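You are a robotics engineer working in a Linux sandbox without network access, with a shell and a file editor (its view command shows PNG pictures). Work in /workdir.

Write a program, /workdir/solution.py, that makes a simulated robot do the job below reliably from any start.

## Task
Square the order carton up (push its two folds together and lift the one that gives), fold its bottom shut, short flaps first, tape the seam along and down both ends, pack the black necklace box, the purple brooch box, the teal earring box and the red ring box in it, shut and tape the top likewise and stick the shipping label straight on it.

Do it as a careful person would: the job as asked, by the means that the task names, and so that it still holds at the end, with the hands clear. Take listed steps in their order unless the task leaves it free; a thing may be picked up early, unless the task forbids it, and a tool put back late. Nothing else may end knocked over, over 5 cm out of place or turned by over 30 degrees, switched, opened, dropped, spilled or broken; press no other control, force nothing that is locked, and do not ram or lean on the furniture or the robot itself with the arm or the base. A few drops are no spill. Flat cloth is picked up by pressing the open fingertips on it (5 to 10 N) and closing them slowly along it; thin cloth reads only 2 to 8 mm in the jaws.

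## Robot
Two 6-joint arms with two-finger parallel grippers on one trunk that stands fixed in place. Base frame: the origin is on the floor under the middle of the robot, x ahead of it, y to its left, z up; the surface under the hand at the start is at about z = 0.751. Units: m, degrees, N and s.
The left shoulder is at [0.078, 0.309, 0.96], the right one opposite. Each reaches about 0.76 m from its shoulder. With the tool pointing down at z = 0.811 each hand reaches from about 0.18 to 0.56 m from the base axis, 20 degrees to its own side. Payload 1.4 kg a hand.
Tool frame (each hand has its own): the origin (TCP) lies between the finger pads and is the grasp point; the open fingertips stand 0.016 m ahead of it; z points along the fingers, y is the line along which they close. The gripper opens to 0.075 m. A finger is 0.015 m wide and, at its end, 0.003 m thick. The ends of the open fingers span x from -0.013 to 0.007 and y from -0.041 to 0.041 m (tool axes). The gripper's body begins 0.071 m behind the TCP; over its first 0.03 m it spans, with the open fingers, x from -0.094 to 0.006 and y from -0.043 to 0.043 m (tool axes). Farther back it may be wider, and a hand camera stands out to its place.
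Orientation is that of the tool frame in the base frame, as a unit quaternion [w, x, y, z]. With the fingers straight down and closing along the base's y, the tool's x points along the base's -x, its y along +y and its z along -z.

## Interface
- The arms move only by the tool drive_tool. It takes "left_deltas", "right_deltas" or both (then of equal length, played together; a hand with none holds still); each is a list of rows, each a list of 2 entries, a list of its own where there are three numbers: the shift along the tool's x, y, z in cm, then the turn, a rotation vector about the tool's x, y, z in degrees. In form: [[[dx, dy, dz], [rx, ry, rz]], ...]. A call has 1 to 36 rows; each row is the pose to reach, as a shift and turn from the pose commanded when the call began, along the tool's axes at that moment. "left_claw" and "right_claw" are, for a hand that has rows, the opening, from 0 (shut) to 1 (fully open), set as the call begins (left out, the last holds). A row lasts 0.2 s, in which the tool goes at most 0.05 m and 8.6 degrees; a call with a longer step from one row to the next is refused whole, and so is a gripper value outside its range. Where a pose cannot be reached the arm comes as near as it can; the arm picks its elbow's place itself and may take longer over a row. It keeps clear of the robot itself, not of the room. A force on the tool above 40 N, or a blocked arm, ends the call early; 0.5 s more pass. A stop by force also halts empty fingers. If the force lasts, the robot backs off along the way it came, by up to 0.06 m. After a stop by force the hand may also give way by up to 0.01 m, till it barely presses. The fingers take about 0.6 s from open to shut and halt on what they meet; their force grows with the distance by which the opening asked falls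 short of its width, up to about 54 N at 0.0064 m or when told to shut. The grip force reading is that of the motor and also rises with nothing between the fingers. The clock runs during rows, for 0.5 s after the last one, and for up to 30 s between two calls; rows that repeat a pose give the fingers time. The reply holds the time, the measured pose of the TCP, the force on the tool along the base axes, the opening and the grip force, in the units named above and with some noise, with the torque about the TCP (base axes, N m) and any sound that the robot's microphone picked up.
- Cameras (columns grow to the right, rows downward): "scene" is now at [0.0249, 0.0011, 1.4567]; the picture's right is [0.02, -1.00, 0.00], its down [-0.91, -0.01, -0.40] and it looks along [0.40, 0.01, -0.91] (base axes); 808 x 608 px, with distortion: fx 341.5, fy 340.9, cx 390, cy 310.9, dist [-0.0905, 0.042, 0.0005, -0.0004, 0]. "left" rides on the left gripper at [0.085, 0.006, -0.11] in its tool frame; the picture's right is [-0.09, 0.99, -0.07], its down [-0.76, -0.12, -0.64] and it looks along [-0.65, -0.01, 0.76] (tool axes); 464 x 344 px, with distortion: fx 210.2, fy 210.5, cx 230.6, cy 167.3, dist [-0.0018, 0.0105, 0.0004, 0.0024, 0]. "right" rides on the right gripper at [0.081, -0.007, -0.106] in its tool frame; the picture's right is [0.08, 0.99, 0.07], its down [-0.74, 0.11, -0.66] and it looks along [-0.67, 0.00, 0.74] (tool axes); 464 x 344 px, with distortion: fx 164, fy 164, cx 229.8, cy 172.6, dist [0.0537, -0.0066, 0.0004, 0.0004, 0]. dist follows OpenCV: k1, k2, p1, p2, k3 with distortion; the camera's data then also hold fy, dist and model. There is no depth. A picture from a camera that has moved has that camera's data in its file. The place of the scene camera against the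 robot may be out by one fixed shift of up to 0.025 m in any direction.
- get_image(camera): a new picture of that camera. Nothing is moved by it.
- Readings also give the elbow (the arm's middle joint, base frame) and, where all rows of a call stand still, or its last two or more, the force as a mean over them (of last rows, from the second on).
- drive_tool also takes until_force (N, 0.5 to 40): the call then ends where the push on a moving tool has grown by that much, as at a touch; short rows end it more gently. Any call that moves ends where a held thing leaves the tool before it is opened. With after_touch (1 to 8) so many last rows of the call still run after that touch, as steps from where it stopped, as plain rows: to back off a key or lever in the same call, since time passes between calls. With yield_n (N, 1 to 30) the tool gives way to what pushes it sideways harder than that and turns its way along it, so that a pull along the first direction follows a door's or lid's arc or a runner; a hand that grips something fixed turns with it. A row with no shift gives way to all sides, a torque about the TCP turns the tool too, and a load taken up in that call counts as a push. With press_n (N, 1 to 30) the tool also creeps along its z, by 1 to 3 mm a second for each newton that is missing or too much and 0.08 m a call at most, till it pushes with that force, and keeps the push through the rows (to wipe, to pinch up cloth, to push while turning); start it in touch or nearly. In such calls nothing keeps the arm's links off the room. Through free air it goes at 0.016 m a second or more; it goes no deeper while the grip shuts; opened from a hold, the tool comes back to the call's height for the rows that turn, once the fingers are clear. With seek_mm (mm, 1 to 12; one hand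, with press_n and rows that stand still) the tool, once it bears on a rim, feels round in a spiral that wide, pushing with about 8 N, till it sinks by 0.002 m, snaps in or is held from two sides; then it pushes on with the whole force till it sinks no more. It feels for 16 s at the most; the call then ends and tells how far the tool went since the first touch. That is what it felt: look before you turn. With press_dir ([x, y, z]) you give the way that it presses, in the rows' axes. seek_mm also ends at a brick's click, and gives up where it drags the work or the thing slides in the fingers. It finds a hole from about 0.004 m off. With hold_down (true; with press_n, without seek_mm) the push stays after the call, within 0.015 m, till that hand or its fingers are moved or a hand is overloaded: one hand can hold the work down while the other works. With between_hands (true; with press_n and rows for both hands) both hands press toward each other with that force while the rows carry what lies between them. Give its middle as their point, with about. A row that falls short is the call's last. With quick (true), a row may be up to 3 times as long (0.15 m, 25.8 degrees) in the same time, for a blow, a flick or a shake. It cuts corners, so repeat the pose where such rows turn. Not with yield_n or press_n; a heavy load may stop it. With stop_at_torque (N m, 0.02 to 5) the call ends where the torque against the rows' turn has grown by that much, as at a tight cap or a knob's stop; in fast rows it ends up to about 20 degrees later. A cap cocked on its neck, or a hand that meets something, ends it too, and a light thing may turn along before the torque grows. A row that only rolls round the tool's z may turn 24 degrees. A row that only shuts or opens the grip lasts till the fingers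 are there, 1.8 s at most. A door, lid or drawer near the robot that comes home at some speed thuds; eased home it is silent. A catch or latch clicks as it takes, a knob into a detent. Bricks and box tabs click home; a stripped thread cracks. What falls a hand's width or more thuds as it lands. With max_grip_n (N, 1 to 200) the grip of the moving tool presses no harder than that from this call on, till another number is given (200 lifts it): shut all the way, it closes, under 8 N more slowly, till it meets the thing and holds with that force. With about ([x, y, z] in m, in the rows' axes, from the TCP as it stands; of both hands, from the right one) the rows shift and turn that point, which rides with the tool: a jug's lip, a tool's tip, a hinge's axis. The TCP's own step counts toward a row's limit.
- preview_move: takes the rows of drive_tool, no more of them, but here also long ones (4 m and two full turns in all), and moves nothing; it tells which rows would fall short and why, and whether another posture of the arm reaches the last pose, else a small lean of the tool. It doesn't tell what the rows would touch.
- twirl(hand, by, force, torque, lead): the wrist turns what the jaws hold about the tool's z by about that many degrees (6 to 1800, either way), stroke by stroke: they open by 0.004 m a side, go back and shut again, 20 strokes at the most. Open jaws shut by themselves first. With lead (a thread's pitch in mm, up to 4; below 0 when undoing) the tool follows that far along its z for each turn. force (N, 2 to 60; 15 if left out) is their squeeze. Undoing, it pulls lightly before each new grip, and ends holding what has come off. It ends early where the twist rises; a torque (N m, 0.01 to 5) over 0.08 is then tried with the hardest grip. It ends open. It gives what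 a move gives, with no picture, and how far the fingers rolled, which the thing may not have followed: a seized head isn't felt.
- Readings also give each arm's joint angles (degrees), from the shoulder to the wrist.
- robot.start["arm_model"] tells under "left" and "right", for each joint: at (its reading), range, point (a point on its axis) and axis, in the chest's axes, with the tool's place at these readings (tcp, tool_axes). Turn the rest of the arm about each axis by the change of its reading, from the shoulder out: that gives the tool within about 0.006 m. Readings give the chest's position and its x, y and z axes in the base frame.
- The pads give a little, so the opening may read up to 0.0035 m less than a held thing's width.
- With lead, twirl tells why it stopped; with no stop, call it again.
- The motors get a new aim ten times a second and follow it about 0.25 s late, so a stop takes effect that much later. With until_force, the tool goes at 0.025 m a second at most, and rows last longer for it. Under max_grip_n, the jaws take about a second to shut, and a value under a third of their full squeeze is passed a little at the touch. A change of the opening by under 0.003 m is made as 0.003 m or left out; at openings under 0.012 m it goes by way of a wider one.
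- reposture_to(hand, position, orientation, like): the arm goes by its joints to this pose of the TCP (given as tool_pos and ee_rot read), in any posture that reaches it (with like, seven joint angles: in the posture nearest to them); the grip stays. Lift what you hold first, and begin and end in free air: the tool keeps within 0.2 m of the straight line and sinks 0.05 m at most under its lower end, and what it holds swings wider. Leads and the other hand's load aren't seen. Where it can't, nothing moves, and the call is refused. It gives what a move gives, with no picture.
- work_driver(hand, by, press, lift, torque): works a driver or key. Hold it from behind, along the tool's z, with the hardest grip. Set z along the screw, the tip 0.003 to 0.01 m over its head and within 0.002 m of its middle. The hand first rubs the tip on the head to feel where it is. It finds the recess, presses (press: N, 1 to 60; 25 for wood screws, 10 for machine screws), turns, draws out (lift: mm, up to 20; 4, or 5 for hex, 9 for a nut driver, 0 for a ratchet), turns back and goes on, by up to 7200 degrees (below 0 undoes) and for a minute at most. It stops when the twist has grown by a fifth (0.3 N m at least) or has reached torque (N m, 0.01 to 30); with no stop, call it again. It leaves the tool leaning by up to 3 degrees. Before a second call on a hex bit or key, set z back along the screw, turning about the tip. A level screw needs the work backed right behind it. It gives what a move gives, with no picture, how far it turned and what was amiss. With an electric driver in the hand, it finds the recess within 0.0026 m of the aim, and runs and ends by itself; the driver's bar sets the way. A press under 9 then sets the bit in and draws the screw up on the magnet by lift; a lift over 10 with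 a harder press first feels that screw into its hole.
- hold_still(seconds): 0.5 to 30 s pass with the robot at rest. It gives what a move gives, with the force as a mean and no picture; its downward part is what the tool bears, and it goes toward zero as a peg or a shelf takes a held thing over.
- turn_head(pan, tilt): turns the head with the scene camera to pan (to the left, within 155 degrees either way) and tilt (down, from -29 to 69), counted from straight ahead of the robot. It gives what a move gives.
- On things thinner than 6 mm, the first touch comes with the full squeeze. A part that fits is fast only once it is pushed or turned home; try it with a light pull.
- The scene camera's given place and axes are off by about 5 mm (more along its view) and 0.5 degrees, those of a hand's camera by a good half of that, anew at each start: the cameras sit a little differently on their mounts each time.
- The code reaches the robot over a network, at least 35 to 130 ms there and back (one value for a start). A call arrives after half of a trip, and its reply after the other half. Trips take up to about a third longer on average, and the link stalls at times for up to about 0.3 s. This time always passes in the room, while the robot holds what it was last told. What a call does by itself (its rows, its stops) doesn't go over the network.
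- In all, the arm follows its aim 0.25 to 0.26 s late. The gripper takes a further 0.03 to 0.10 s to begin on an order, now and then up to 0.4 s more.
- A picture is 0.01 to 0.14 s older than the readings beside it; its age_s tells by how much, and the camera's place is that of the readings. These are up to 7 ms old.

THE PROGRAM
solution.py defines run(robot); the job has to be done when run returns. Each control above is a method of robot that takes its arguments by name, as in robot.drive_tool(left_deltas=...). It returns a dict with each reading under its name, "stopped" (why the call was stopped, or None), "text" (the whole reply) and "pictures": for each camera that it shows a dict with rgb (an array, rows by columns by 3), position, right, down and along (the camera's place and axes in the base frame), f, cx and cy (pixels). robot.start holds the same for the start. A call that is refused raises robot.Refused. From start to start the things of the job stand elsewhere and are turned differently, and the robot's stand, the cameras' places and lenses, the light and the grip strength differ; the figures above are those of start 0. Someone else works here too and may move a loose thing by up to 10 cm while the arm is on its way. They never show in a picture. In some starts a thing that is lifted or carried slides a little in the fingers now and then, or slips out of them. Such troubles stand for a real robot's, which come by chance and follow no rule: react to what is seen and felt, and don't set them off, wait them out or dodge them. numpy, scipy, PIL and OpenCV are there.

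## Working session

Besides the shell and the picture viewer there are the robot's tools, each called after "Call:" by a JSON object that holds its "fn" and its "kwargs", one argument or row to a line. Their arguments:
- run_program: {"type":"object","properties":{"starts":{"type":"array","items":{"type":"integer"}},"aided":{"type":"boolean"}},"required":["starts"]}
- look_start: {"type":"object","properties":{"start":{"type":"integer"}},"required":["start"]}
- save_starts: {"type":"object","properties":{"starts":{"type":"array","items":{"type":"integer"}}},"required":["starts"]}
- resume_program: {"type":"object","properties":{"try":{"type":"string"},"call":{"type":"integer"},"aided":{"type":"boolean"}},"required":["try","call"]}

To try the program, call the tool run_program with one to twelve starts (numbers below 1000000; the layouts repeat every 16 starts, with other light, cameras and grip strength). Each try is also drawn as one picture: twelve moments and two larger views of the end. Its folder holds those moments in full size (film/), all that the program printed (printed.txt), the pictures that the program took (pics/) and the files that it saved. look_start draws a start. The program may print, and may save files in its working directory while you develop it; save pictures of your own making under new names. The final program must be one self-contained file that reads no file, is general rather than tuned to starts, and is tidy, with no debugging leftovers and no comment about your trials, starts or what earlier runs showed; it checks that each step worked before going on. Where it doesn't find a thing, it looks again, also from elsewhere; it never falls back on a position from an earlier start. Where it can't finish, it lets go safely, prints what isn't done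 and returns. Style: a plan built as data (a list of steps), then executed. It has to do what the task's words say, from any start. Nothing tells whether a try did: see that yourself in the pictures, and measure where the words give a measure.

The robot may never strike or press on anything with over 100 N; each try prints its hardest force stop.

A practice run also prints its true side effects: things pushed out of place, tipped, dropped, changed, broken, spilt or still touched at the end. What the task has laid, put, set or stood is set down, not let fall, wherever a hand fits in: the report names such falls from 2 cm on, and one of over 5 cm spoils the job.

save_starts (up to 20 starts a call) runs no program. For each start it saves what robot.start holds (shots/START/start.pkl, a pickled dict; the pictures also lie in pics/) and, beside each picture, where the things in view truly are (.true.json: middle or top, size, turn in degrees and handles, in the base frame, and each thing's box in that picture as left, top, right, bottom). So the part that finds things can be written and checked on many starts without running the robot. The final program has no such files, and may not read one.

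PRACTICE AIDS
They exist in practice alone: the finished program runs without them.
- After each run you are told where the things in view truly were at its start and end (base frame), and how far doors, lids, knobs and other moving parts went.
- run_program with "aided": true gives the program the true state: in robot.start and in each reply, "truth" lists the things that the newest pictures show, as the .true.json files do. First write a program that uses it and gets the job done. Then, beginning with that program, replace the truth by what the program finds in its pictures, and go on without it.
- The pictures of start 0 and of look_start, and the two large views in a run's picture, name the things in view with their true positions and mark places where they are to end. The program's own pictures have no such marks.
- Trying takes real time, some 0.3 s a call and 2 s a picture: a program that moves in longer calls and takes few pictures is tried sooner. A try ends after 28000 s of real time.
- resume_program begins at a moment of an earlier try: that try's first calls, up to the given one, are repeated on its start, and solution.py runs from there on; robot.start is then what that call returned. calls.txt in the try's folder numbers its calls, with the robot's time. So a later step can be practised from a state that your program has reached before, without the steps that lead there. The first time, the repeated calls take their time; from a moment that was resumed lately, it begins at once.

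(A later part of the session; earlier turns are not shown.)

```bash
cd /workdir && ls && wc -l dev/*.py && cat mk.sh && cat dev/main.py
```

```text
dev
dryall.sh
lg
mk.sh
pics
runs
sh.py
shots
solution.py
start0
sub.py
tc.sh
v
    48 dev/ba.py
    35 dev/ba2.py
   128 dev/calib.py
   185 dev/cam.py
   175 dev/dbg.py
    79 dev/drive.py
    32 dev/dry.py
   313 dev/erect.py
    54 dev/exp1.py
    24 dev/exp10.py
    44 dev/exp11.py
    24 dev/exp12.py
    16 dev/exp13.py
    53 dev/exp14.py
    39 dev/exp15.py
    38 dev/exp16.py
    49 dev/exp17.py
    49 dev/exp18.py
    61 dev/exp19.py
    32 dev/exp2.py
    19 dev/exp20.py
    37 dev/exp21.py
    25 dev/exp22.py
    25 dev/exp23.py
    23 dev/exp24.py
     9 dev/exp25.py
    29 dev/exp26.py
    19 dev/exp27.py
    38 dev/exp28.py
    19 dev/exp29.py
    27 dev/exp3.py
    43 dev/exp30.py
    84 dev/exp31.py
    92 dev/exp32.py
    82 dev/exp33.py
    52 dev/exp34.py
    46 dev/exp35.py
    48 dev/exp36.py
    10 dev/exp37.py
    13 dev/exp38.py
    25 dev/exp39.py
    36 dev/exp4.py
    22 dev/exp40.py
    27 dev/exp41.py
     6 dev/exp42.py
    35 dev/exp5.py
    34 dev/exp6.py
    35 dev/exp7.py
    26 dev/exp8.py
    17 dev/exp9.py
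   183 dev/flaps.py
   107 dev/job.py
   138 dev/kin.py
    84 dev/label.py
    58 dev/lib.py
    85 dev/main.py
    21 dev/mkds.py
    17 dev/mont.py
   153 dev/pack.py
    50 dev/prim.py
    48 dev/ref.py
   270 dev/rig.py
   338 dev/room.py
   163 dev/see.py
    48 dev/sight_carton.py
    54 dev/sight_gun.py
    59 dev/sight_things.py
    30 dev/sol.py
     7 dev/stepwise.py
   151 dev/tape.py
    20 dev/tbox.py
    28 dev/tcal.py
    20 dev/tcar.py
     8 dev/tcar2.py
    17 dev/tgun.py
    31 dev/truesight.py
  4669 total
#!/bin/sh
# ./mk.sh [python line appended] ; env T=tail lines, D=dry start|no, X=extra dev file
cd /workdir/dev; cat $(cat parts.txt) job.py sight_things.py sight_gun.py sight_carton.py see.py erect.py flaps.py tape.py pack.py label.py main.py truesight.py drive.py $X > ../solution.py; cd ..; echo "$1" >> solution.py
cd /tmp; [ "$D" = no ] || python3 /workdir/dev/dry.py $D 2>&1 | grep -v "(check\|roller s" | tail -${T:-8} | cut -c1-200


# ---------------------------------------------------------------- the plan


def place_carton(job, usual):
    """Bring the standing carton to its usual place, or as far round the right shoulder from there as it takes to be free."""
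    shoulder, c = job.arm["right"].kin.base * LEVEL, see_carton(job)
    places = {swing: shoulder + turn(Z, swing) @ (usual - shoulder) + swing * Z for swing in range(-12, 25, 2)}
    shift_carton(job, places[min(places, key=lambda swing: job.crowding(c.moved(*places[swing]), want=0.04) + abs(swing) / 40)])


# Each step is a list of actions, which pass over what is done already, and the test that it has worked.
Step = namedtuple("Step", "what actions worked")
TAPING = [fold_long_flaps, take_gun, tape_seam, put_gun_back]
PLAN = [
    Step("find the things", [look_around], knows_all_things),
    Step("square the carton up", [make_room, place_flat_carton, open_carton, stand_carton_up, square_carton], is_square),
    Step("shut and tape its bottom",
         [partial(fold_short_flaps, usual=TUCKING), partial(place_carton, usual=FOR_THE_BOTTOM), *TAPING], is_taped),
    Step("turn it over", [turn_carton_over], is_turned_over),
    *(Step(f"pack the {name}", [partial(place_carton, usual=FOR_PACKING), partial(pack_box, name=name)], partial(is_packed, name=name))
      for name in BOXES),
    Step("shut and tape its top",
         [partial(place_carton, usual=FOR_THE_TOP), partial(fold_short_flaps, usual=BENDING), trap_short_flaps, *TAPING], is_taped),
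    Step("stick the shipping label on it", [take_label, stick_label], is_labelled),
    Step("leave the tape gun as it lay", [bring_gun_home, straighten_gun], is_gun_home),
]
TRIES = 5


def let_go(job):
    """After trouble: take the hands off everything and set down what they still hold."""
    room, mishaps = job.room, (Trouble, job.rig.robot.Refused)
    for hand in ("right", "left"):
        arm = job.arm[hand]
        if arm.gap < 0.008 and room.carried.get(hand) != "label":
            room.drop(hand)
        if job.is_parked(hand):
            continue
        with suppress(*mishaps):
            job.bear(**{hand: NONE})
            if hand not in room.carried:
                job.jaws(hand, arm.gap + 0.015, max_grip_n=200)
        with suppress(*mishaps):
            arm.at, up = TIP, raised(arm.aim, 0.05)
            job.rig.swing({hand: up if arm.margin(up) > 0 else arm.want + LIFT}, step=0.02)
    for hand, name in list(room.carried.items()):
        if name == "gun":
            put_gun_back(job)
        elif name in BOXES:
            set_box_down(job, hand)
    with suppress(*mishaps):
        job.park("right")
    job.park()


def attempt(job, step):
    """Do a step. After trouble, let go, look how things stand and go on from there."""
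    job.troubles = []
    while len(job.troubles) < TRIES:
        try:
            if job.troubles:
                let_go(job)
                look_again(job)
                if step.worked(job):
                    return True
            for action in step.actions:
                action(job)
            check(step.worked(job), "the pictures do not show it done")
            return True
        except (Trouble, job.rig.robot.Refused) as trouble:
            job.troubles.append(str(trouble))
    return False


def run(robot):
    job = Job(robot)
    for k, step in enumerate(PLAN):
        if not attempt(job, step):
            with suppress(Trouble, robot.Refused):
                let_go(job)
            print(f"Given up, because {job.troubles[-1]}. Not done: {'; '.join(later.what for later in PLAN[k:])}.")
            return
    print("The order is packed, taped and labelled.")
```

```bash
cd /workdir && cat dev/flaps.py dev/see.py
```

```text
# ---------------------------------------------------------------- shifting the carton and folding its flaps

STRADDLE, HOOK = 0.04, 0.055

# For each hand: its short flap, how far it bends it, and its usual lean. An empty carton has room for more than a full one.
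TUCKING = {"left": (3, 162, [14, -16, 90, -15, 9, 0, 0.028]), "right": (1, 162, [14, 10, -90, -15, -6, 0, -0.028])}
BENDING = {"left": (3, 138, [38, 0, 0, -5, 0, 0, 0]), "right": (1, 130, [12, 28, -70, -7, -8, -12, -0.006])}


def shift_carton(job, goal):
    """Bring the open carton to a place (x, y, yaw) by one of its upright flaps. Without a bottom it would shear if it were drawn."""
    room = job.room
    for _ in range(5):
        c, now = job.carton, job.carton.place
        if (np.abs(goal - now) < [0.01, 0.015, 3.5]).all() or c.flaps[0].min() >= 20:
            return

        def state(x, s):
            return c.moved(*(now + s * min(1, x[2]) * (goal - now)))

        def hold(hand, side, way, x, s, up=0.0):
            return {hand: flap_pinch(state(x, s), side, way, *x[:2], up)}

        def stretch(how, x):
            return 8 * (1 - x[2]) - min(12, *(job.arm[how[0]].margin(hold(*how, x, *key)[how[0]]) for key in keys))

        def cost(how, x):
            return 5 * max(0, 1 - x[2]) + sum(room.squeeze(hold(*how, x, s, up), 0.03, blocks, snug=np.delete(state(x, s).blocks(), 4 + how[1], 0))
                                              for s, up in keys)

        blocks, keys = room.blocks(["carton"]), ((0, 0), (0, 0.042), (1, 0), (1, 0.042))
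        guesses = sorted(min((stretch(how, x) + abs(x[0] - 25) / 40 + how[1] % 2, how, x) for x in product(range(-45, 66, 10), [0], [1.1, 0.5]))
                         for how in product(HANDS, np.flatnonzero(c.flaps[0] < 20), (1, -1)))
        x, _, how = min(((*tune(partial(cost, how), x, [12, 0.012, 0.1], 3, 12), how) for _, how, x in guesses[:3]), key=lambda plan: round(plan[1], 1))
        log('   by', how[0], int(how[1]), how[2], x, '%.1f' % _)
        job.go(how[0], hold(*how, x, 0, 0.042)[how[0]], 0.04)
        check_unmoved(job)
        job.move(hold(*how, x, 0), step=0.02)
        job.pinch(how[0])
        job.move([hold(*how, x, s, 0.004 if is_turned_over(job) else 0.03) for s in np.linspace(0, 1, 7)] + [hold(*how, x, 1)], step=0.02)
        job.jaws(how[0], 0.025)
        job.move(hold(*how, x, 1, 0.042))
        job.expect(state(x, 1))
        job.park(how[0])
        see_carton(job)
    raise Trouble("the carton does not stay where it is put")


def short_fingers(c, plan, angle, r=0.05, off=0.0):
    """The hands' poses with a fingertip on each short flap."""
    poses = {}
    for hand, (side, most, x) in plan.items():
        (run, face), (_, along, out) = c.flap(side, 0, min(angle, most)), c.side(side)
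        lean, aside, roll = x[:3] + np.interp(angle, [most - 78, most], [0, 1]) * np.array(x[3:6])
        R = turn(along, lean) @ turn(out, aside) @ turn(Z, roll) @ frame(-Z, x=out)
        poses[hand] = touch(c.hinge(side) + r * run + (CARD / 2 + off) * face + x[6] * along, -face, R)
    return poses


def fold_short_flaps(job, usual):
    """Both hands bend the short flaps well past flat, so that they stay down."""
    room, c, plan = job.room, job.carton, dict(usual)
    deepest, ready, blocks = usual["left"][1], (0, 0.09, 0.015), room.blocks(["carton"])
    if c.flaps[0, 1::2].min() > deepest - 100 or c.flaps[0, 2] > 20:
        return
    keys = [(k, c.folded(0, k[0], 0, k[0]).blocks()) for k in (ready, (0, 0.058), (90,), (130,))]
    for hand, (side, most, x) in usual.items():
        x, _ = tune(lambda x: sum(room.squeeze(short_fingers(c, {**plan, hand: (side, most, x)}, *k), 0, blocks, snug=b) for k, b in keys),
                    x, [3, 8, 12, 2, 5, 8, 0.008], 6, 20)
        plan[hand] = side, most, x
    fingers = partial(short_fingers, c, plan)
    for hand in HANDS:
        job.go(hand, fingers(*ready)[hand], 0)
    check_unmoved(job)
    job.move([fingers(0, 0.058, 0.015), fingers(0, 0.058)], step=0.02)
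    angles = np.r_[8:46:7.5, 55:deepest:9, deepest]
    job.move([fingers(a, np.interp(a, [0, 90], [0.058, 0.05])) for a in angles], step=0.02,
             push={h: [-c.flap(side, 0, a)[1] * np.interp(a, [0, 40, 140, 162], [0.5, 3.5, 3.5, 6]) for a in angles] for h, (side, _, _) in plan.items()})
    job.move(fingers(deepest - 18), push={h: NONE for h in HANDS})
    job.move([fingers(a) for a in range(deepest - 38, 39, -20)] + [fingers(*ready)], step=0.02)
    job.expect(c.folded(0, deepest - 67, 0, deepest - 67))
    job.park()
    check(see_carton(job).flaps[0, 1::2].min() > deepest - 100, "a short flap has not stayed down")


def trap_short_flaps(job):
    """The right hand holds both short flaps flat while the left twists the far long flap over them."""
    room, c = job.room, job.carton
    if c.flaps[0, 2] > 20:
        return
    u, v = c.R[:, 0], c.R[:, 1]

    def pinch(x, angle, off=0.0):
        return c.hinge(2) + (FLAP - 0.014 + off) * c.flap(2, 0, angle)[0] + x[1] * u, turn(u, angle) @ leaning(u, x[0])

    def bar(x, up):
        high = max(0, up - 0.04)
        R = turn(u, x[3] + 250 * high) @ leaning(u, 600 * high - 35)
        return c.p + (DEPTH / 2 - 0.008 + up) * Z - 0.054 * u + x[2] * v - R @ [-0.008, 0, TIP[2]], R

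    blocks, near_flap = room.blocks(["carton"]), c.blocks()[4:5]
    x, _ = tune(lambda x: sum(room.squeeze({"left": pinch(x, a, off), "right": bar(x, up)}, 0, blocks, snug=near_flap)
                              for a, off, up in ((0, 0.045, 0.09), (0, 0, 0.04), (34, 0, 0))) + room.squeeze({"left": pinch(x, 70)}, 0, blocks),
                [78, -0.08, 0, 14], [5, 0.003, 0.004, 4], 4, 15)
    job.go("left", pinch(x, 0, 0.045), 0.034)
    check_unmoved(job)
    job.move({"left": pinch(x, 0)})
    job.pinch("left")
    job.go("right", bar(x, 0.09), 0)
    job.move({"right": [bar(x, 0.04), bar(x, 0)]}, step=0.01, push={"right": [NONE, -2 * Z]})
    job.bear(right=np.clip(job.arm["right"].felt[2], -5.5, -1) * Z)
    job.move({"left": [pinch(x, a) for a in (5, 10, 15, 20, 27, 34)]}, push={"left": -4 * Z})
    job.move({"right": [bar(x, 0.04), bar(x, 0.09)]}, push={"right": [NONE] * 2})
    job.expect(c.folded(0, 85, 34, 85))
    job.park("right")
    job.move({"left": [pinch(x, a) for a in (42, 51, 60, 70)]})
    job.move({"left": [pinch(x, 52), pinch(x, 36)]}, step=0.008, push={"left": NONE})
    job.jaws("left", 0.025)
    job.move({"left": pinch(x, 36, 0.04)})
    job.expect(c.folded(0, 85, 34, 85))
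    job.park()
    check(see_carton(job).flaps[0, 2] > 20, "the far long flap does not hold the short ones down")


def fold_long_flaps(job):
    """Fold both long flaps flat. The left hand ends up holding them, a finger on each.

    While the near flap is pushed over, the left hand has one finger on the far flap and one behind the far wall.
    """
    room, c = job.room, job.carton
    u, v = c.R[:, 0], c.R[:, 1]

    def spot(side, along, angle, r, off=0.0):
        run, face = c.flap(side, 0, angle)
        return c.hinge(side) + r * run + (CARD / 2 + off) * face + along * u

    def near(x, angle, *where):
        return touch(spot(0, -0.005, angle, *where), -c.flap(0, 0, angle)[1], turn(u, x[0]) @ turn(Z, x[1]) @ leaning(u, x[2]))

    def hook(x, *where):
        R = turn(u, -28) @ leaning(u, x[3])
        return spot(2, -0.005, *where) - R @ [0.007, -HOOK / 2, TIP[2]], R

    def astride(x, *where):
        R = turn(Z, x[5]) @ leaning(u, x[4])
        return spot(2, -0.048, *where) - R @ [0.007, STRADDLE / 2, TIP[2]], R

    def fold(hand, finger, side, angles, reach, backing):
        more, other = NONE, other_hand(hand)
        for angle in angles:
            force = more - np.clip((angle - c.flaps[0, side]) / (3 + 2 * side), 0, 5) * c.flap(side, 0, angle)[1]
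            job.move({hand: finger(x, angle, reach - angle / 6500), other: job.arm[other].aim}, step=0.007,
                     push={hand: force, other: backing - 0.8 * (force @ v) * v})
            more = np.clip(more + job.arm[hand].felt - force, -2.5, 2.5)

    blocks = room.blocks(["carton"])
    keys = [(left, a, b, c.folded(a[0], 90, b[0], 90).blocks()) for left, a, b in (
        (hook, (0, 0.012, 0.02), (30, 0.05, 0.02)), (hook, (0, 0.06), (90, 0.04)), (hook, (90, 0.046), (90, 0.046)),
        (astride, (90, 0.046), (46, 0.085, 0.02)), (astride, (90, 0.046), (90, 0.054)))]
    x, _ = tune(lambda x: sum(room.squeeze({"left": left(x, *b), "right": near(x, *a)}, {"left": HOOK if left is hook else STRADDLE, "right": 0},
                                           blocks, snug=shape) for left, a, b, shape in keys),
                [42, 0, -8, 50, 52, -5], [8, 15, 10, 10, 10, 10], 5, 20)
    job.go("left", hook(x, c.flaps[0, 2], 0.05, 0.025), HOOK)
    job.go("right", near(x, 0, 0.02, 0.025), 0)
    check_unmoved(job)
    job.move({"left": hook(x, c.flaps[0, 2], 0.048), "right": near(x, 0, 0.012)})
    fold("left", hook, 2, [a for a in (16, 32, 50, 70, 90) if a > min(c.flaps[0, 2] + 8, 80)], 0.053, NONE)
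    job.move({"left": hook(x, 90, 0.047), "right": [near(x, 0, 0.012, 0.006), near(x, min(0, c.flaps[0, 0]), 0.06, 0.004)]}, step=0.015,
             push={"left": -7 * Z, "right": [NONE] * 2})
    fold("right", near, 0, (14, 28, 43, 58, 75, 90), 0.06, -7 * Z)
    pin = near(x, 90, 0.046)
    job.move({"left": [hook(x, 65, 0.043), hook(x, 46, 0.05), hook(x, 46, 0.07, 0.02)], "right": pin}, step=0.015,
             push={"left": [NONE] * 3, "right": [-8 * Z] * 3})
    job.move({"left": [astride(x, 46, 0.085, 0.02), astride(x, 46, 0.055)]}, step=0.012, claws={"left": STRADDLE / FULL_GAP})
    angles = (55, 65, 75, 83, 90)
    job.move({"left": [astride(x, a, 0.054) for a in angles]}, step=0.007, push={"left": [-c.flap(2, 0, a)[1] * (a - 46) / 9 for a in angles]})
    job.bear(left=-14 * Z, right=NONE)
    job.move({"right": [raised(pin, 0.015), near(x, 90, -0.02, 0.05)]})
    job.expect(c.folded(90, 90, 90, 90))
    job.park("right")
    check(see_carton(job).flaps[0, ::2].min() > 72, "a long flap has got away")


# ---------------------------------------------------------------- looking

EYE = np.array([0.083, 0, -0.108])


def look_down_on(job, hand, spot):
    """A hand's picture of a spot from above."""
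    arm, blocks = job.arm[hand], job.room.blocks()

    def cost(q):
        p, R = pose = arm.true_pose(q, 0)
        sight = spot - p - R @ EYE
        return (2 * job.room.squeeze({hand: pose}, arm.gap, blocks, 0.04) + np.sum((sight / 0.1 + 3.3 * Z) ** 2)
                + np.sum(((unit(sight) @ R - turn(Y, -18) @ Z) / 0.15) ** 2))

    job.go(hand, arm.true_pose(tune(cost, arm.USUAL, [35, 20, 25, 30, 25, 50], 12, 40)[0], 0))
    job.rig.grip({hand: arm.claw})
    view = job.look(hand)
    job.park(hand)
    return view


def see(job, name, find, enough, near, camera="scene"):
    """Find a thing with a camera; failing that, with the free hands out of the way, and then with their cameras."""
    def views():
        yield job.look(camera)
        for hand in free:
            job.park(hand)
        yield job.look()
        for hand in free:
            with suppress(Trouble):
                yield look_down_on(job, hand, near * LEVEL + job.room.level * Z)

    free = [h for h in HANDS[::1 if near[1] > 0 else -1] if h not in job.room.carried and not job.arm[h].push.any()]
    for view in views():
        score, thing = find(view)
        note_seen(job, name, score, thing, view)
        if score > enough:
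            return thing
    raise Trouble(f"the {name} is not to be seen")


def see_carton(job):
    """The carton as it should be by now; failing that, as it was last seen."""
    def find(view):
        found = find_carton(view, job.carton, job.tints)
        return found if found[0] > 0.5 and not job.troubles else best([found, find_carton(view, job.things["carton"], job.tints)])

    job.expect(job.note("carton", see(job, "carton", find, 0.42, job.carton.p)))
    follow_the_rest(job)
    return job.carton


def follow_the_rest(job):
    """Keep track of the boxes and the gun as far as the last picture shows them."""
    floor = job.room.level * Z
    for name, thing in job.things.items():
        if name in BOXES and name in job.room.things:
            score, box = find_box(job.view, name, thing.size, thing.p * LEVEL + floor, 0.11)
            if score > 2 and np.linalg.norm(box.p - thing.p) > 0.01:
                note_seen(job, name, score, box, job.view, True)
                job.note(name, box)
    if "gun" in job.room.things:
        score, gun = find_gun(job.view, job.things["gun"].p * LEVEL + floor, 0.11)
        if score > 0.85 and np.linalg.norm(gun.p - job.things["gun"].p) > 0.01:
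            note_seen(job, "tape gun", score, gun, job.view, True)
            note_gun(job, gun)


def check_unmoved(job):
    """With the hands near it, the carton should still be where it was."""
    there, carton = find_carton(job.look(), job.carton, job.tints)
    here, _ = fit_edges(job.view, job.carton.shifted, [0.002, 0.002, 1, 1] + [0.5] * 4, (2, 2))
    note_seen(job, "carton", there, carton, job.view, 'here %.2f gulf %.0f' % (here, 1000 * gulf(carton.place, job.carton.place)))
    check(gulf(carton.place, job.carton.place) < 0.01 or there < here + 0.06, "the carton has been moved")


def note_gun(job, gun):
    """If the gun has been moved while it lay on the table, the place where it belongs has moved with it."""
    home, last = job.gun_home, job.things.get("gun")
    if home is None:
        job.gun_home = gun
    elif "gun" in job.room.things and np.linalg.norm(gun.p - last.p) > 0.03:
        job.gun_home = Gun(home.p + gun.p - last.p, gun.R @ last.R.T @ home.R)
    return job.note("gun", gun)


def see_gun(job, camera="scene"):
    near, reach = (job.things["gun"].p, 0.16) if "gun" in job.room.things else (WORK - 0.42 * Y, 0.32)
    return note_gun(job, see(job, "tape gun", lambda view: find_gun(view, near * LEVEL + job.room.level * Z, reach), 0.75, near, camera))


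def see_box(job, name, camera="scene"):
    """A box near where it was; failing that, anywhere and on any face."""
    def find(view):
        found = find_box(view, name, size, near * LEVEL + floor, reach)
        return found if found[0] > 1.8 else best(find_box(view, name, BOXES[name] @ order, WORK + floor, 0.4) for order in np.array([[X, Y, Z], [X, Z, Y]]))

    box, floor = job.things.get(name), job.room.level * Z
    near, size, reach = (box.p, box.size, 0.12) if box else (WORK + 0.1 * Y, BOXES[name], 0.3)
    return job.note(name, see(job, name, find, 1.7, near, camera))


def see_label(job):
    near = WORK + [0.12, 0.06, job.room.level + FEEDER[2]]
    label = job.note("label", see(job, "label", lambda view: find_label(view, near, 0.28, range(-54, 55, 6)), 1.8, near))
    job.note("feeder", Block(label.p + label.R @ [0.026, 0, -FEEDER[2] / 2], label.R, FEEDER))
    return label


def see_held_gun(job):
    """The gun's place in the right hand's axes."""
    view = job.rig.look("right")
    p, R = view.tool

    def model(x):
        S = R @ GUN_GRASP[1].T
        return Gun(p + S @ (x[:3] - GUN_GRASP[0]), S @ turn(Y, x[3]))

    shifts = np.array(list(product(range(-18, 19, 2), [0], range(-39, 28, 3)))) / 1000
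    first = shifts[hub_contrast(view, model(np.zeros(4)), shifts).argmax()]
    gun, miss = fit_hub(view, model, np.r_[first, 0], np.array([0.01, 0.004, 0.015, 6]))
    log('  held', np.round(1000 * ((gun.p - p) @ R @ GUN_GRASP[1].T + GUN_GRASP[0]), 1), rotvec(GUN_GRASP[1] @ R.T @ gun.R), '%.3f mm' % (1000 * miss), '%.2f' % hub_contrast(view, gun)[0])
    check(miss < 0.0003 and hub_contrast(view, gun)[0] > 0.6, "the tape gun is not in the hand")
    job.held = Gun((gun.p - p) @ R, R.T @ gun.R)
    return job.held


def see_held_label(job, way):
    """The label in the left hand, which should point a certain way."""
    p, R = job.arm["left"].pose
    for _ in range(2):
        share, label = find_held_label(job.rig.look("scene"), p + R @ TIP, way)
        note_seen(job, "label", share, label, job.view, 'droop %.0f' % math.degrees(math.asin(-label.R[2, 0])))
        if share > 0.3:
            return label
    raise Trouble("the label is not in the hand")


def look_around(job):
    """Learn the arms' and cameras' errors, and find the table and all things on it."""
    views, points = survey(job.rig)
    job.room = room = Room(job.rig, table_height(points))
    room.things["back"] = [backdrop(points)]
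    job.expect(job.note("carton", see(job, "flat carton", lambda view: find_flat_carton(view, room.level), 0.42, WORK - 0.2 * Y)))
    job.tints = tints(views[-1], job.carton)
    see_label(job)
    see_gun(job)
    for name in BOXES:
        see_box(job, name)
    job.park()


def knows_all_things(job):
    return all(name in job.things for name in BOXES)


def look_again(job):
    if knows_all_things(job):
        see_carton(job)
        see_gun(job)
```

```bash
cd /workdir && cat dev/job.py dev/rig.py dev/tape.py
```

```text
# ---------------------------------------------------------------- the job's state and common moves

DOWN = frame(-Z, x=-X)
PARK = {"left": np.array([25.0, 0, 95, 70, 0, 0]), "right": np.array([-45.0, 0, 95, 70, 0, 0])}
LIFT = np.array([0.0, -9, 0, 9, 0, 0])

# The carton's places (x, y, yaw) at which both arms have the most reach to spare.
FOR_SQUARING, FOR_THE_BOTTOM = (0.395, -0.165, -96), (0.42, -0.195, -49)
FOR_PACKING, FOR_THE_TOP = (0.415, -0.32, -83), (0.458, -0.21, -48)


def bearing(v):
    return math.degrees(math.atan2(v[1], v[0]))


def other_hand(hand):
    return HANDS[1 - HANDS.index(hand)]


def raised(pose, by):
    return pose[0] + by * Z, pose[1]


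def backed(pose, by):
    return pose[0] - by * pose[1][:, 2], pose[1]


def leaning(way, pitch):
    """Axes of a hand that points down and, by some degrees, along a level direction."""
    return turn(cross(way, Z), pitch) @ frame(-Z, x=-way)


def touch(point, toward, R, gap=0.0):
    """The pose in which the fingertips' foremost corner in a direction lies at a point."""
    n = np.tanh(8 * toward @ R)
    return point - R @ [0.0075 * n[0] - 0.0005, (gap / 2 + 0.003) * n[1], TIP[2]], R


class Job:
    """The robot, what it knows of the room, and the moves that all steps share."""

    def __init__(self, robot):
        self.rig = Rig(robot)
        self.arm = self.rig.arm
        self.room = Room(self.rig, 0.75)
        self.view = self.tints = self.carton = self.gun_home = self.held = self.hold = None
        self.things, self.troubles = {}, []

    def move(self, goals, **options):
        """Straight moves, given as poses by hand or as a list of such."""
        if isinstance(goals, list):
            goals = {h: [g[h] for g in goals] for h in goals[0]}
        push = {h: self.arm[h].push for h in goals}
        stopped = self.rig.line(goals, **options)
        if stopped and "left the tool" in stopped and not any(len(self.room.load[h]) for h in goals):
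            push.update(options.get("push", {}))
            goals, push = ({h: v[-1] if isinstance(v, list) else v for h, v in by_hand.items()} for by_hand in (goals, push))
            stopped = self.rig.line(goals, **{**options, "push": push})
        check(not stopped, f"a move was stopped ({stopped})")

    def go(self, hand, goal, gap=None):
        self.room.go(hand, goal, None if gap is None else gap / FULL_GAP)

    def jaws(self, hands, gap, **options):
        self.rig.grip({h: gap / FULL_GAP for h in ([hands] if isinstance(hands, str) else hands)}, **options)

    def pinch(self, *hands):
        self.jaws(hands, 0)
        check(all(self.arm[h].gap > 0.001 for h in hands), "a flap is not between the fingers")

    def bear(self, **forces):
        """Change what the hands push with, where they are."""
        self.move({h: self.arm[h].aim for h in forces}, rest=2, push=forces)

    def is_parked(self, hand):
        return np.abs(self.arm[hand].want - PARK[hand]).max() < 3

    def park(self, *hands):
        for hand in hands or HANDS:
            if not self.is_parked(hand):
                self.go(hand, PARK[hand])

    def look(self, camera="scene"):
        """A picture in which the arms are left out."""
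        self.view = self.rig.look(camera)
        self.view.cover(np.vstack([self.room.balls(hand, arm.bent) for hand, arm in self.arm.items()]))
        return self.view

    def heard(self, sound):
        return sound in self.rig.reply["text"].partition("heard")[2].partition("\n")[0]

    def expect(self, carton):
        self.carton = carton
        self.room.things["carton"] = carton.blocks()
        return carton

    def note(self, name, thing):
        self.things[name] = thing
        self.room.things[name] = thing.blocks()
        return thing

    def crowding(self, thing, name="carton", want=0.03):
        """How near a thing would come to the others: 0 with room to spare, 4 in touch."""
        shell = filled(thing.blocks(), 0.04)
        return 4 * max(0, 1 - self.room.space(np.vstack([shell, shell + (thing.p - shell) * LEVEL / 2]), name).min() / want) ** 2


class Trouble(Exception):
    """A step cannot go on."""


def check(fine, otherwise):
    if not fine:
        raise Trouble(otherwise)


def blend(a, b, s):
    return a[0] + s * (b[0] - a[0]), from_rotvec(s * rotvec(b[1] @ a[1].T)) @ a[1]


def apart(a, b):
    return np.linalg.norm(a[0] - b[0]), math.degrees(math.acos(min(1, (np.sum(a[1] * b[1]) - 1) / 2)))


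class Arm:
    """One arm: its readings, what they mean in the room, and what to command to get somewhere.

    The joints have zero errors, sag and play (so the tool is not where it is read), and they
    stick (so the reading trails the command). Both are taken out here.
    """

    USUAL = np.array([0.0, 10, 95, 75, 0, 0])
    SAG = np.array([0.0, 0.045, 0.04, 0.5, 0.45, 0.0])
    PLAY = np.array([0.14, 0.03, 0.03, 0.03, 0.05, 0.05])
    STICK = np.array([0.24, 0.2, 0.21, 0.33, 0.36, 0.42])
    STICK_PER_NM = np.array([0.03, 0.066, 0.07, 0.15, 0.25, 0.2])
    GIVE = np.degrees(1 / np.array([80.0, 80, 80, 10, 10, 10]))
    WRIST_TORQUE = 3.6

    def __init__(self, hand, start):
        self.hand = hand
        self.kin = Kinematics(hand)
        self.zero, self.shift = np.zeros(6), np.zeros(3)
        self.stick = np.ones(6)
        self.way = np.zeros(6)
        self.push, self.at = np.zeros(3), TIP
        self.weight, self.weight_at = 0.0, TIP
        self.read(start)
        model = start.get("arm_model")
        self.want = self.kin.from_reading(model[hand]["at"]) if model else self.q
        self.sent = self.kin.pose(self.want)
        self.claw = self.gap / FULL_GAP

    def read(self, reply):
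        h = self.hand
        self.q = self.kin.from_reading(reply[h + "_joint angles"])
        self.force = np.array(reply.get(h + "_mean force", reply[h + "_wrist_force"]), float)
        self.gap = reply[h + "_finger_gap"]

    def set_errors(self, zero, shift):
        """The joints' zero errors, and by how much the tool is misplaced in the usual posture."""
        self.zero = zero
        self.shift = shift + self.kin.pose(self.USUAL)[0] - self.kin.pose(self.USUAL + zero)[0]

    def true_pose(self, q, way):
        p, R = self.kin.pose(q + self.zero + self.SAG * self.kin.weight(q) - self.PLAY * way)
        return p + self.shift, R

    @property
    def pose(self):
        """Where the tool is."""
        return self.true_pose(self.bent, self.way)

    @property
    def bent(self):
        return self.q - self.SAG * self.strain(self.q, self.push)

    def strain(self, q, push):
        """Joint torques that bear the load and make the point `at` of the tool exert a force."""
        return self.levers(q, self.at) @ push + self.levers(q, self.weight_at)[:, 2] * self.weight

    def levers(self, q, point):
        p, R = self.kin.pose(q + self.zero)
        return self.kin.jacobian(q + self.zero, p + R @ point)[:3].T

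    @property
    def felt(self):
        """The force that the point `at` exerts, judged by how far the joints give."""
        lag = self.lag(self.q)
        torque = (self.kin.joints(*self.sent) - self.q - 0.7 * self.way * lag) / self.GIVE - self.strain(self.q, np.zeros(3))
        trust = self.GIVE / lag
        return np.linalg.lstsq(self.levers(self.q, self.at) * trust[:, None], torque * trust, rcond=None)[0]

    @property
    def aim(self):
        """Where the tool was told to be."""
        return self.true_pose(self.want, 0)

    def joints(self, pose):
        """The reading at which the tool truly has this pose."""
        q = self.kin.joints(pose[0] - self.shift, pose[1])
        if q[2] < self.kin.BEND:
            raise Trouble(f"the {self.hand} arm is too short for a move")
        return q - self.zero - self.SAG * self.kin.weight(q)

    def margin(self, pose):
        return self.kin.margin(pose[0] - self.shift, pose[1], self.zero)

    def lag(self, q):
        return self.stick * (self.STICK + self.STICK_PER_NM * np.abs(self.kin.weight(q) - self.strain(q, self.push)))

    def ahead(self, q, push):
        """The joint angles to command so that the soft joints come to q while the tool pushes."""
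        return q + (self.GIVE + self.SAG) * self.strain(q, push)

    def commands(self, path, pushes=None):
        """Poses to command so that the readings follow a path of joint angles while the tool pushes."""
        poses = []
        for q, push in zip(path, pushes or [self.push] * len(path)):
            self.push = push / max(1, np.abs(self.strain(q, push)[3:]).max() / self.WRIST_TORQUE)
            self.way = np.clip(self.way + (q - self.want) / 0.08, -1, 1)
            self.want = q
            lead = self.ahead(q, self.push) + self.way * (self.lag(q) + self.PLAY)
            check(np.maximum(self.kin.LOW - q, q - self.kin.HIGH).max() < 4, f"a joint of the {self.hand} arm would pass its end")
            poses.append(self.kin.pose(np.clip(lead, self.kin.LOW + 0.3, self.kin.HIGH - 0.3)))
        return poses


class Rig:
    """Moves of both arms, given as true poses in the base frame."""

    def __init__(self, robot):
        self.robot = robot
        self.arm = {h: Arm(h, robot.start) for h in HANDS}
        self.mount = {c: np.zeros(6) for c in ("scene",) + HANDS}
        self.reply = robot.start
        self.seat = {h: self.camera_seat(h, robot.start) for h in HANDS if h in robot.start.get("pictures", ())}

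    @staticmethod
    def camera_seat(hand, start):
        """The tool's pose in the axes of its camera."""
        view, axes = View(start["pictures"][hand]), Rot.from_quat(np.roll(start[hand + "_ee_rot"], -1)).as_matrix()
        return (start[hand + "_tool_pos"] - view.p) @ view.R, view.R.T @ axes

    def take(self, reply):
        self.reply = reply
        for arm in self.arm.values():
            arm.read(reply)
        return reply

    def send(self, poses, claws, **options):
        """One call of drive_tool. Returns why it was stopped, or None."""
        for h, path in poses.items():
            p0, R0 = self.arm[h].sent
            options[h + "_deltas"] = [[(100 * R0.T @ (p - p0)).tolist(), rotvec(R0.T @ R).tolist()] for p, R in path]
            if h in claws:
                options[h + "_claw"] = self.arm[h].claw = float(np.clip(claws[h], 0, 1))
            if any(d > 0.049 or a > 8.5 for d, a in map(apart, [(p0, R0)] + path, path)):
                options["quick"] = True
        reply = self.take(self.robot.drive_tool(**options))
        for h, path in poses.items():
            self.arm[h].sent = path[-1]
        after_call(self, options, reply)
        stopped = reply["stopped"] or ("out of reach" in reply["text"] and "out of reach") or None
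        if stopped:
            for h in HANDS:
                self.regain(h)
        return stopped

    def regain(self, hand):
        """After a stop the commanded pose is unknown: command the present one afresh."""
        arm = self.arm[hand]
        arm.want, arm.way, arm.push = arm.q, np.zeros(6), np.zeros(3)
        arm.sent = arm.kin.pose(arm.q)
        try:
            self.take(self.robot.reposture_to(hand=hand, position=arm.sent[0].tolist(), orientation=to_quat(arm.sent[1]),
                                              like=list(self.reply[hand + "_joint angles"])))
            after_call(self, {hand + "_deltas": 0}, self.reply)
        except self.robot.Refused as e:
            log("regain refused", e)

    def play(self, paths, claws=None, push=None, **options):
        """Follow lists of joint angles, one per row."""
        n = max(len(path) for path in paths.values())
        before = {h: (self.arm[h].want, self.arm[h].way, self.arm[h].push) for h in paths}
        try:
            poses = {h: self.arm[h].commands(list(path) + [path[-1]] * (n - len(path)), (push or {}).get(h)) for h, path in paths.items()}
        except Trouble:
            for h, state in before.items():
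                self.arm[h].want, self.arm[h].way, self.arm[h].push = state
            raise
        for i in range(0, n, 36):
            stopped = self.send({h: path[i:i + 36] for h, path in poses.items()}, {} if i else claws or {}, **options)
            if stopped:
                return stopped
        return None

    def line(self, goals, step=0.025, claws=None, rest=0, spin=7.5, push=None, **options):
        """Straight moves through lists of poses; the hands pass their k-th poses together.

        push gives the force that a hand exerts at each pose, or at the last one.
        """
        goals = {h: g if isinstance(g, list) else [g] for h, g in goals.items()}
        legs = max(len(g) for g in goals.values())
        goals = {h: [self.arm[h].aim] + g + g[-1:] * (legs - len(g)) for h, g in goals.items()}
        rows = [max(1, *(math.ceil(max(d / step, a / spin) - 0.05) for d, a in (apart(*g[k:k + 2]) for g in goals.values())))
                for k in range(legs)]
        marks = [(k, (i + 1) / n) for k, n in enumerate(rows) for i in range(n)] + [(legs - 1, 1.0)] * rest
        paths = {h: [self.arm[h].joints(blend(g[k], g[k + 1], s)) for k, s in marks] for h, g in goals.items()}
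        pushes = {}
        for h, force in (push or {}).items():
            if isinstance(force, list):
                force = [self.arm[h].push] + force
                pushes[h] = [force[k] + s * (force[k + 1] - force[k]) for k, s in marks]
            else:
                pushes[h] = list(np.linspace(self.arm[h].push, force, len(marks) + 1)[1:])
        return self.play(paths, claws, pushes, **options)

    def swing(self, goals, claws=None, step=0.05, spin=16):
        """Moves through free air that are straight in the joints; goals are poses or joint angles."""
        goals = {h: g if isinstance(g, list) else [g] for h, g in goals.items()}
        paths = {h: [self.arm[h].want] for h in goals}
        for k in range(max(len(g) for g in goals.values())):
            to = {h: g[min(k, len(g) - 1)] for h, g in goals.items()}
            to = {h: self.arm[h].joints(g) if isinstance(g, tuple) else g for h, g in to.items()}
            n = 1
            for h in goals:
                poses = [self.arm[h].kin.pose(q) for q in np.linspace(paths[h][-1], to[h], 7)]
                n = max(n, *(math.ceil(6 * max(d / step, a / spin)) for d, a in map(apart, poses, poses[1:])))
            for h in goals:
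                paths[h] += list(np.linspace(paths[h][-1], to[h], n + 1)[1:])
        return self.play({h: path[1:] for h, path in paths.items()}, claws)

    def settle(self, *hands, within=0.0012, tries=2):
        """In free air, take out what sticking joints have left of the last move."""
        for _ in range(tries):
            poses = {}
            for h in hands:
                arm = self.arm[h]
                miss = arm.want + arm.PLAY * arm.way - arm.q
                if np.linalg.norm(arm.kin.pose(arm.q + miss)[0] - arm.kin.pose(arm.q)[0]) > within:
                    lag, lead = arm.lag(arm.q), arm.kin.joints(*arm.sent) - arm.q
                    moving = np.abs(miss) > 0.08
                    way = np.sign(miss)
                    lead = np.where(moving, miss + np.where(lead * way > 0.6 * lag, lead, 0.85 * way * lag), lead)
                    poses[h] = [arm.kin.pose(np.clip(arm.q + np.clip(lead, -2.5, 2.5), arm.kin.LOW + 0.3, arm.kin.HIGH - 0.3))]
            if not poses or self.send(poses, {}):
                return

    def grip(self, claws, rows=1, **options):
        return self.send({h: [self.arm[h].sent] * rows for h in claws}, claws, **options)

    def look(self, camera):
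        """A picture, with the camera's place put right."""
        reply = self.robot.get_image(camera=camera)
        view = View(reply["pictures"][camera])
        view.camera = camera
        if camera in HANDS:
            arm, (p, R) = self.arm[camera], self.seat[camera]
            arm.q = arm.kin.joints(view.p + view.R @ p, view.R @ R)
            view.reading = arm.q, arm.bent, arm.way
        self.correct(view)
        after_look(self, view, reply)
        return view

    def correct(self, view):
        p, R = view.given
        slip = self.mount[view.camera]
        p, R = p + R @ slip[:3], R @ from_rotvec(slip[3:])
        if view.camera in HANDS:
            arm, (q, bent, way) = self.arm[view.camera], view.reading
            (p0, R0), (p1, R1) = arm.kin.pose(q), arm.true_pose(bent, way)
            p, R = p1 + R1 @ R0.T @ (p - p0), R1 @ R0.T @ R
            view.tool = p1, R1
        view.p, view.R = p, R


# ---------------------------------------------------------------- taping

GUN_GRASP = np.array([-0.078, -0.025, -0.008]), turn(Y, -25) @ frame(-Z, x=X)
GUN_WEIGHT, HOLD_DOWN = 4.0, 20.0
NO_TAPE = "no tape runs off the gun"

# The roller's way: along the seam from its middle, height over the lid, the gun's tilt,
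# the push along and up, and the length of a row. Each part ends with a stretch on which tape is laid.
UP_THE_FIRST_END = [(-0.14, -0.042, 85, 0, 0, 0.015), (-0.121, -0.042, 85, 0, 0, 0.01), (-0.121, -0.042, 85, 2.5, 0, 0.001),
                    (-0.121, -0.044, 85, 5, 0, 0.001), (-0.121, -0.034, 85, 5, 0.5, 0.002), (-0.121, -0.008, 85, 4.7, 0.5, 0.004)]
TO_THE_MIDDLE = [(-0.121, -0.005, 85, 0.5, 0.5, 0.001), (-0.122, 0.014, 85, 0, 0.8, 0.005), (-0.102, 0.014, 85, 0.4, 0, 0.005),
                 (-0.099, 0.011, 85, 0.4, -4.8, 0.001), (-0.008, 0.011, 80, 0.4, -5.2, 0.007)]
ALONG_THE_REST = [(0.099, 0.011, 42, 0.3, -5, 0.01)]
DOWN_THE_OTHER_END = [(0.102, 0.011, 41, 0.3, -0.5, 0.002), (0.126, 0.014, 36, 0.5, 0, 0.006), (0.126, -0.008, 33, 0, -0.5, 0.006),
                      (0.121, -0.01, 33, -5, -0.3, 0.0015), (0.122, -0.044, 33, -5.2, -0.4, 0.004)]
CUT = [(0.122 + max(0, tilt - 48) / 2000, -0.044, tilt, -5, 0, 0.005) for tilt in (44, 49, 53, 57)]


def take_gun(job):
    """The wrist may only get askew to the handle, so a pinch with the fingertips first turns the gun into line."""
    room, arm = job.room, job.arm["right"]
    for _ in range(4):
        gun = job.things["gun"]
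        poses = [(gun.at(GUN_GRASP[0]), turn(Z, askew) @ gun.R @ GUN_GRASP[1]) for askew in range(38)]
        pose = max(poses, key=lambda p: min(3, arm.margin(p), arm.margin(raised(p, 0.07))))
        job.go("right", raised(pose, 0.07), 0.06)
        if np.linalg.norm(see_gun(job, "right").at(GUN_GRASP[0]) + 0.07 * Z - arm.aim[0]) < 0.006:
            break
    else:
        raise Trouble("the tape gun does not lie still")
    job.move({"right": raised(pose, 0.02)}, step=0.015)
    job.jaws("right", 0.016, max_grip_n=200)
    job.jaws("right", 0.036)
    job.move({"right": pose}, step=0.01)
    job.jaws("right", 0, rows=4)
    check(0.018 < arm.gap < 0.028, "the tape gun's handle is not between the fingers")
    arm.weight, arm.weight_at = GUN_WEIGHT, GUN_GRASP[1].T @ ([-0.005, -0.012, 0] - GUN_GRASP[0])
    room.carry("right", "gun")
    job.move({"right": raised(pose, 0.1)}, step=0.015)


def tape_seam(job):
    """Roll the tape up one end, along the seam and down the other end, and cut it there."""
    room, c, left, right = job.room, job.carton, job.arm["left"], job.arm["right"]
    way, across, lid, harder = -c.R[:, 0], c.R[:, 1], c.lid, 1 + 0.2 * job.troubles.count(NO_TAPE)

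    def roller(s, z, tilt, *_):
        nose = turn(across, tilt) @ -way
        R = np.c_[nose, cross(nose, across), -across] @ job.held.R.T
        return lid + s * way + z * Z - R @ job.held.at(Gun.ROLLER), R

    def roll(row):
        job.move({"right": roller(*row)}, step=row[5], spin=4, push={"right": harder * (row[3] * way + row[4] * Z)})
        p, R = right.pose; d = p + R @ right.at - lid; a = (R @ job.held.R)[:, 0]
        log('   roller s %.0f c %.0f z %.0f tilt %.0f' % (1000 * d @ way, 1000 * d @ across, 1000 * d[2], math.degrees(math.atan2(-a[2], -a @ way))), 'F', np.round([right.felt @ way, right.felt @ across, right.felt[2]], 1))

    def lay(rows):
        right.at = see_held_gun(job).at(Gun.ROLLER)
        for row in rows:
            roll(row)
        check(job.heard("rip"), NO_TAPE)

    def beside(x):
        return touch(lid + 0.056 * across + x[2] * way, -Z, turn(Z, x[0]) @ leaning(-across, x[1]) @ turn(Z, x[3]))

    see_held_gun(job)
    swept = [room.balls("right", right.ahead(right.joints(roller(*row)), NONE)) for row in (*ALONG_THE_REST, *DOWN_THE_OTHER_END[1:3], CUT[2])]
    blocks = np.vstack([room.blocks(["carton"]), block(lid + 0.15 * Z, c.R, [0.7, 0.05, 0.3])])

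    def hindrance(x):
        cost = room.squeeze({"left": beside(x)}, 0, blocks, snug=c.blocks())
        if cost > 8:
            return cost + 8
        arm = link_balls(left.kin, left.ahead(left.joints(beside(x)), -14 * Z))
        return cost + 4 * max(0, 1 - min(room.between(arm, balls) for balls in swept) / 0.02) ** 2

    x, _ = tune(hindrance, [45, 70, 0.03, 0], [12, 6, 0.004, 15], 5, 15)
    job.go("right", roller(-0.15, -0.042, 85))
    job.bear(left=-HOLD_DOWN * Z)
    lay(UP_THE_FIRST_END)
    lay(TO_THE_MIDDLE)
    job.bear(left=NONE, right=-6 * Z)
    job.move({"left": [raised(left.aim, 0.015), raised(beside(x), 0.015), beside(x)]}, step=0.015, claws={"left": 0})
    job.bear(left=-7 * Z)
    lay(ALONG_THE_REST)
    job.bear(left=2 * way - HOLD_DOWN * Z)
    lay(DOWN_THE_OTHER_END)
    for row in CUT:
        roll(row)
        if job.heard("snap"):
            break
    roll((0.15, -0.04, row[2], 0, 0, 0.008))
    job.bear(left=NONE)
    job.move({"left": [raised(backed(left.aim, 0.005), 0.02), raised(backed(left.aim, 0.04), 0.04)]})
    roll((0.16, 0.05, row[2], 0, 0, 0.025))
    right.at = TIP


def is_taped(job):
    carton = see_carton(job)
    return taped(job.view, carton, job.tints) > 0.8


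def put_gun_back(job):
    room, arm, home = job.room, job.arm["right"], job.gun_home
    held = see_held_gun(job)
    poses = [(home.p - R @ held.p, R) for R in (turn(Z, askew) @ home.R @ held.R.T for askew in range(42))]
    pose = max(poses, key=lambda p: min(3, arm.margin(p), arm.margin(raised(p, 0.07))))
    job.go("right", raised(pose, 0.07))
    job.move({"right": raised(pose, 0.004)}, step=0.015)
    arm.weight = 0.0
    job.move({"right": pose}, rest=1)
    job.jaws("right", 0.045)
    room.drop("right")
    job.move({"right": raised(pose, 0.07)})
    job.note("gun", Gun(pose[0] + pose[1] @ held.p, pose[1] @ held.R))
    job.park()
    see_gun(job)


def is_gun_home(job):
    gun, home = job.things["gun"], job.gun_home
    return np.linalg.norm(gun.p - home.p) < 0.035 and abs(bearing(home.R.T @ gun.R[:, 0])) < 20


def bring_gun_home(job):
    gun, home = see_gun(job), job.gun_home
    if np.linalg.norm(gun.p - home.p) > 0.03 or bearing(home.R.T @ gun.R[:, 0]) < -15:
        take_gun(job)
        put_gun_back(job)


def straighten_gun(job):
    """Where the wrist could only set the gun down askew, push its handle back."""
    room, gun, home, spot = job.room, job.things["gun"], job.gun_home, np.array([-0.17, -0.037, -0.012])
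    if bearing(home.R.T @ gun.R[:, 0]) < 15:
        return

    def stroke(x):
        R = leaning(turn(Z, x[0]) @ X, x[1]) @ turn(Z, x[2])
        start, end = (touch(g.at(spot - off * Y), g.R[:, 1], R) for g, off in ((gun, 0.015), (home, 0.005)))
        return [raised(start, 0.06), start, end, raised(blend(end, start, 0.1), 0.005), raised(end, 0.06)]

    x, _ = tune(lambda x: sum(room.squeeze({"right": pose}, 0, room.blocks(["gun", "table"])) for pose in stroke(x)), [-15, 20, 0], [15, 8, 15], 4, 12)
    job.go("right", stroke(x)[0], 0)
    job.move({"right": stroke(x)[1:]}, step=0.012)
    job.note("gun", home)
    job.park()
    see_gun(job)
```

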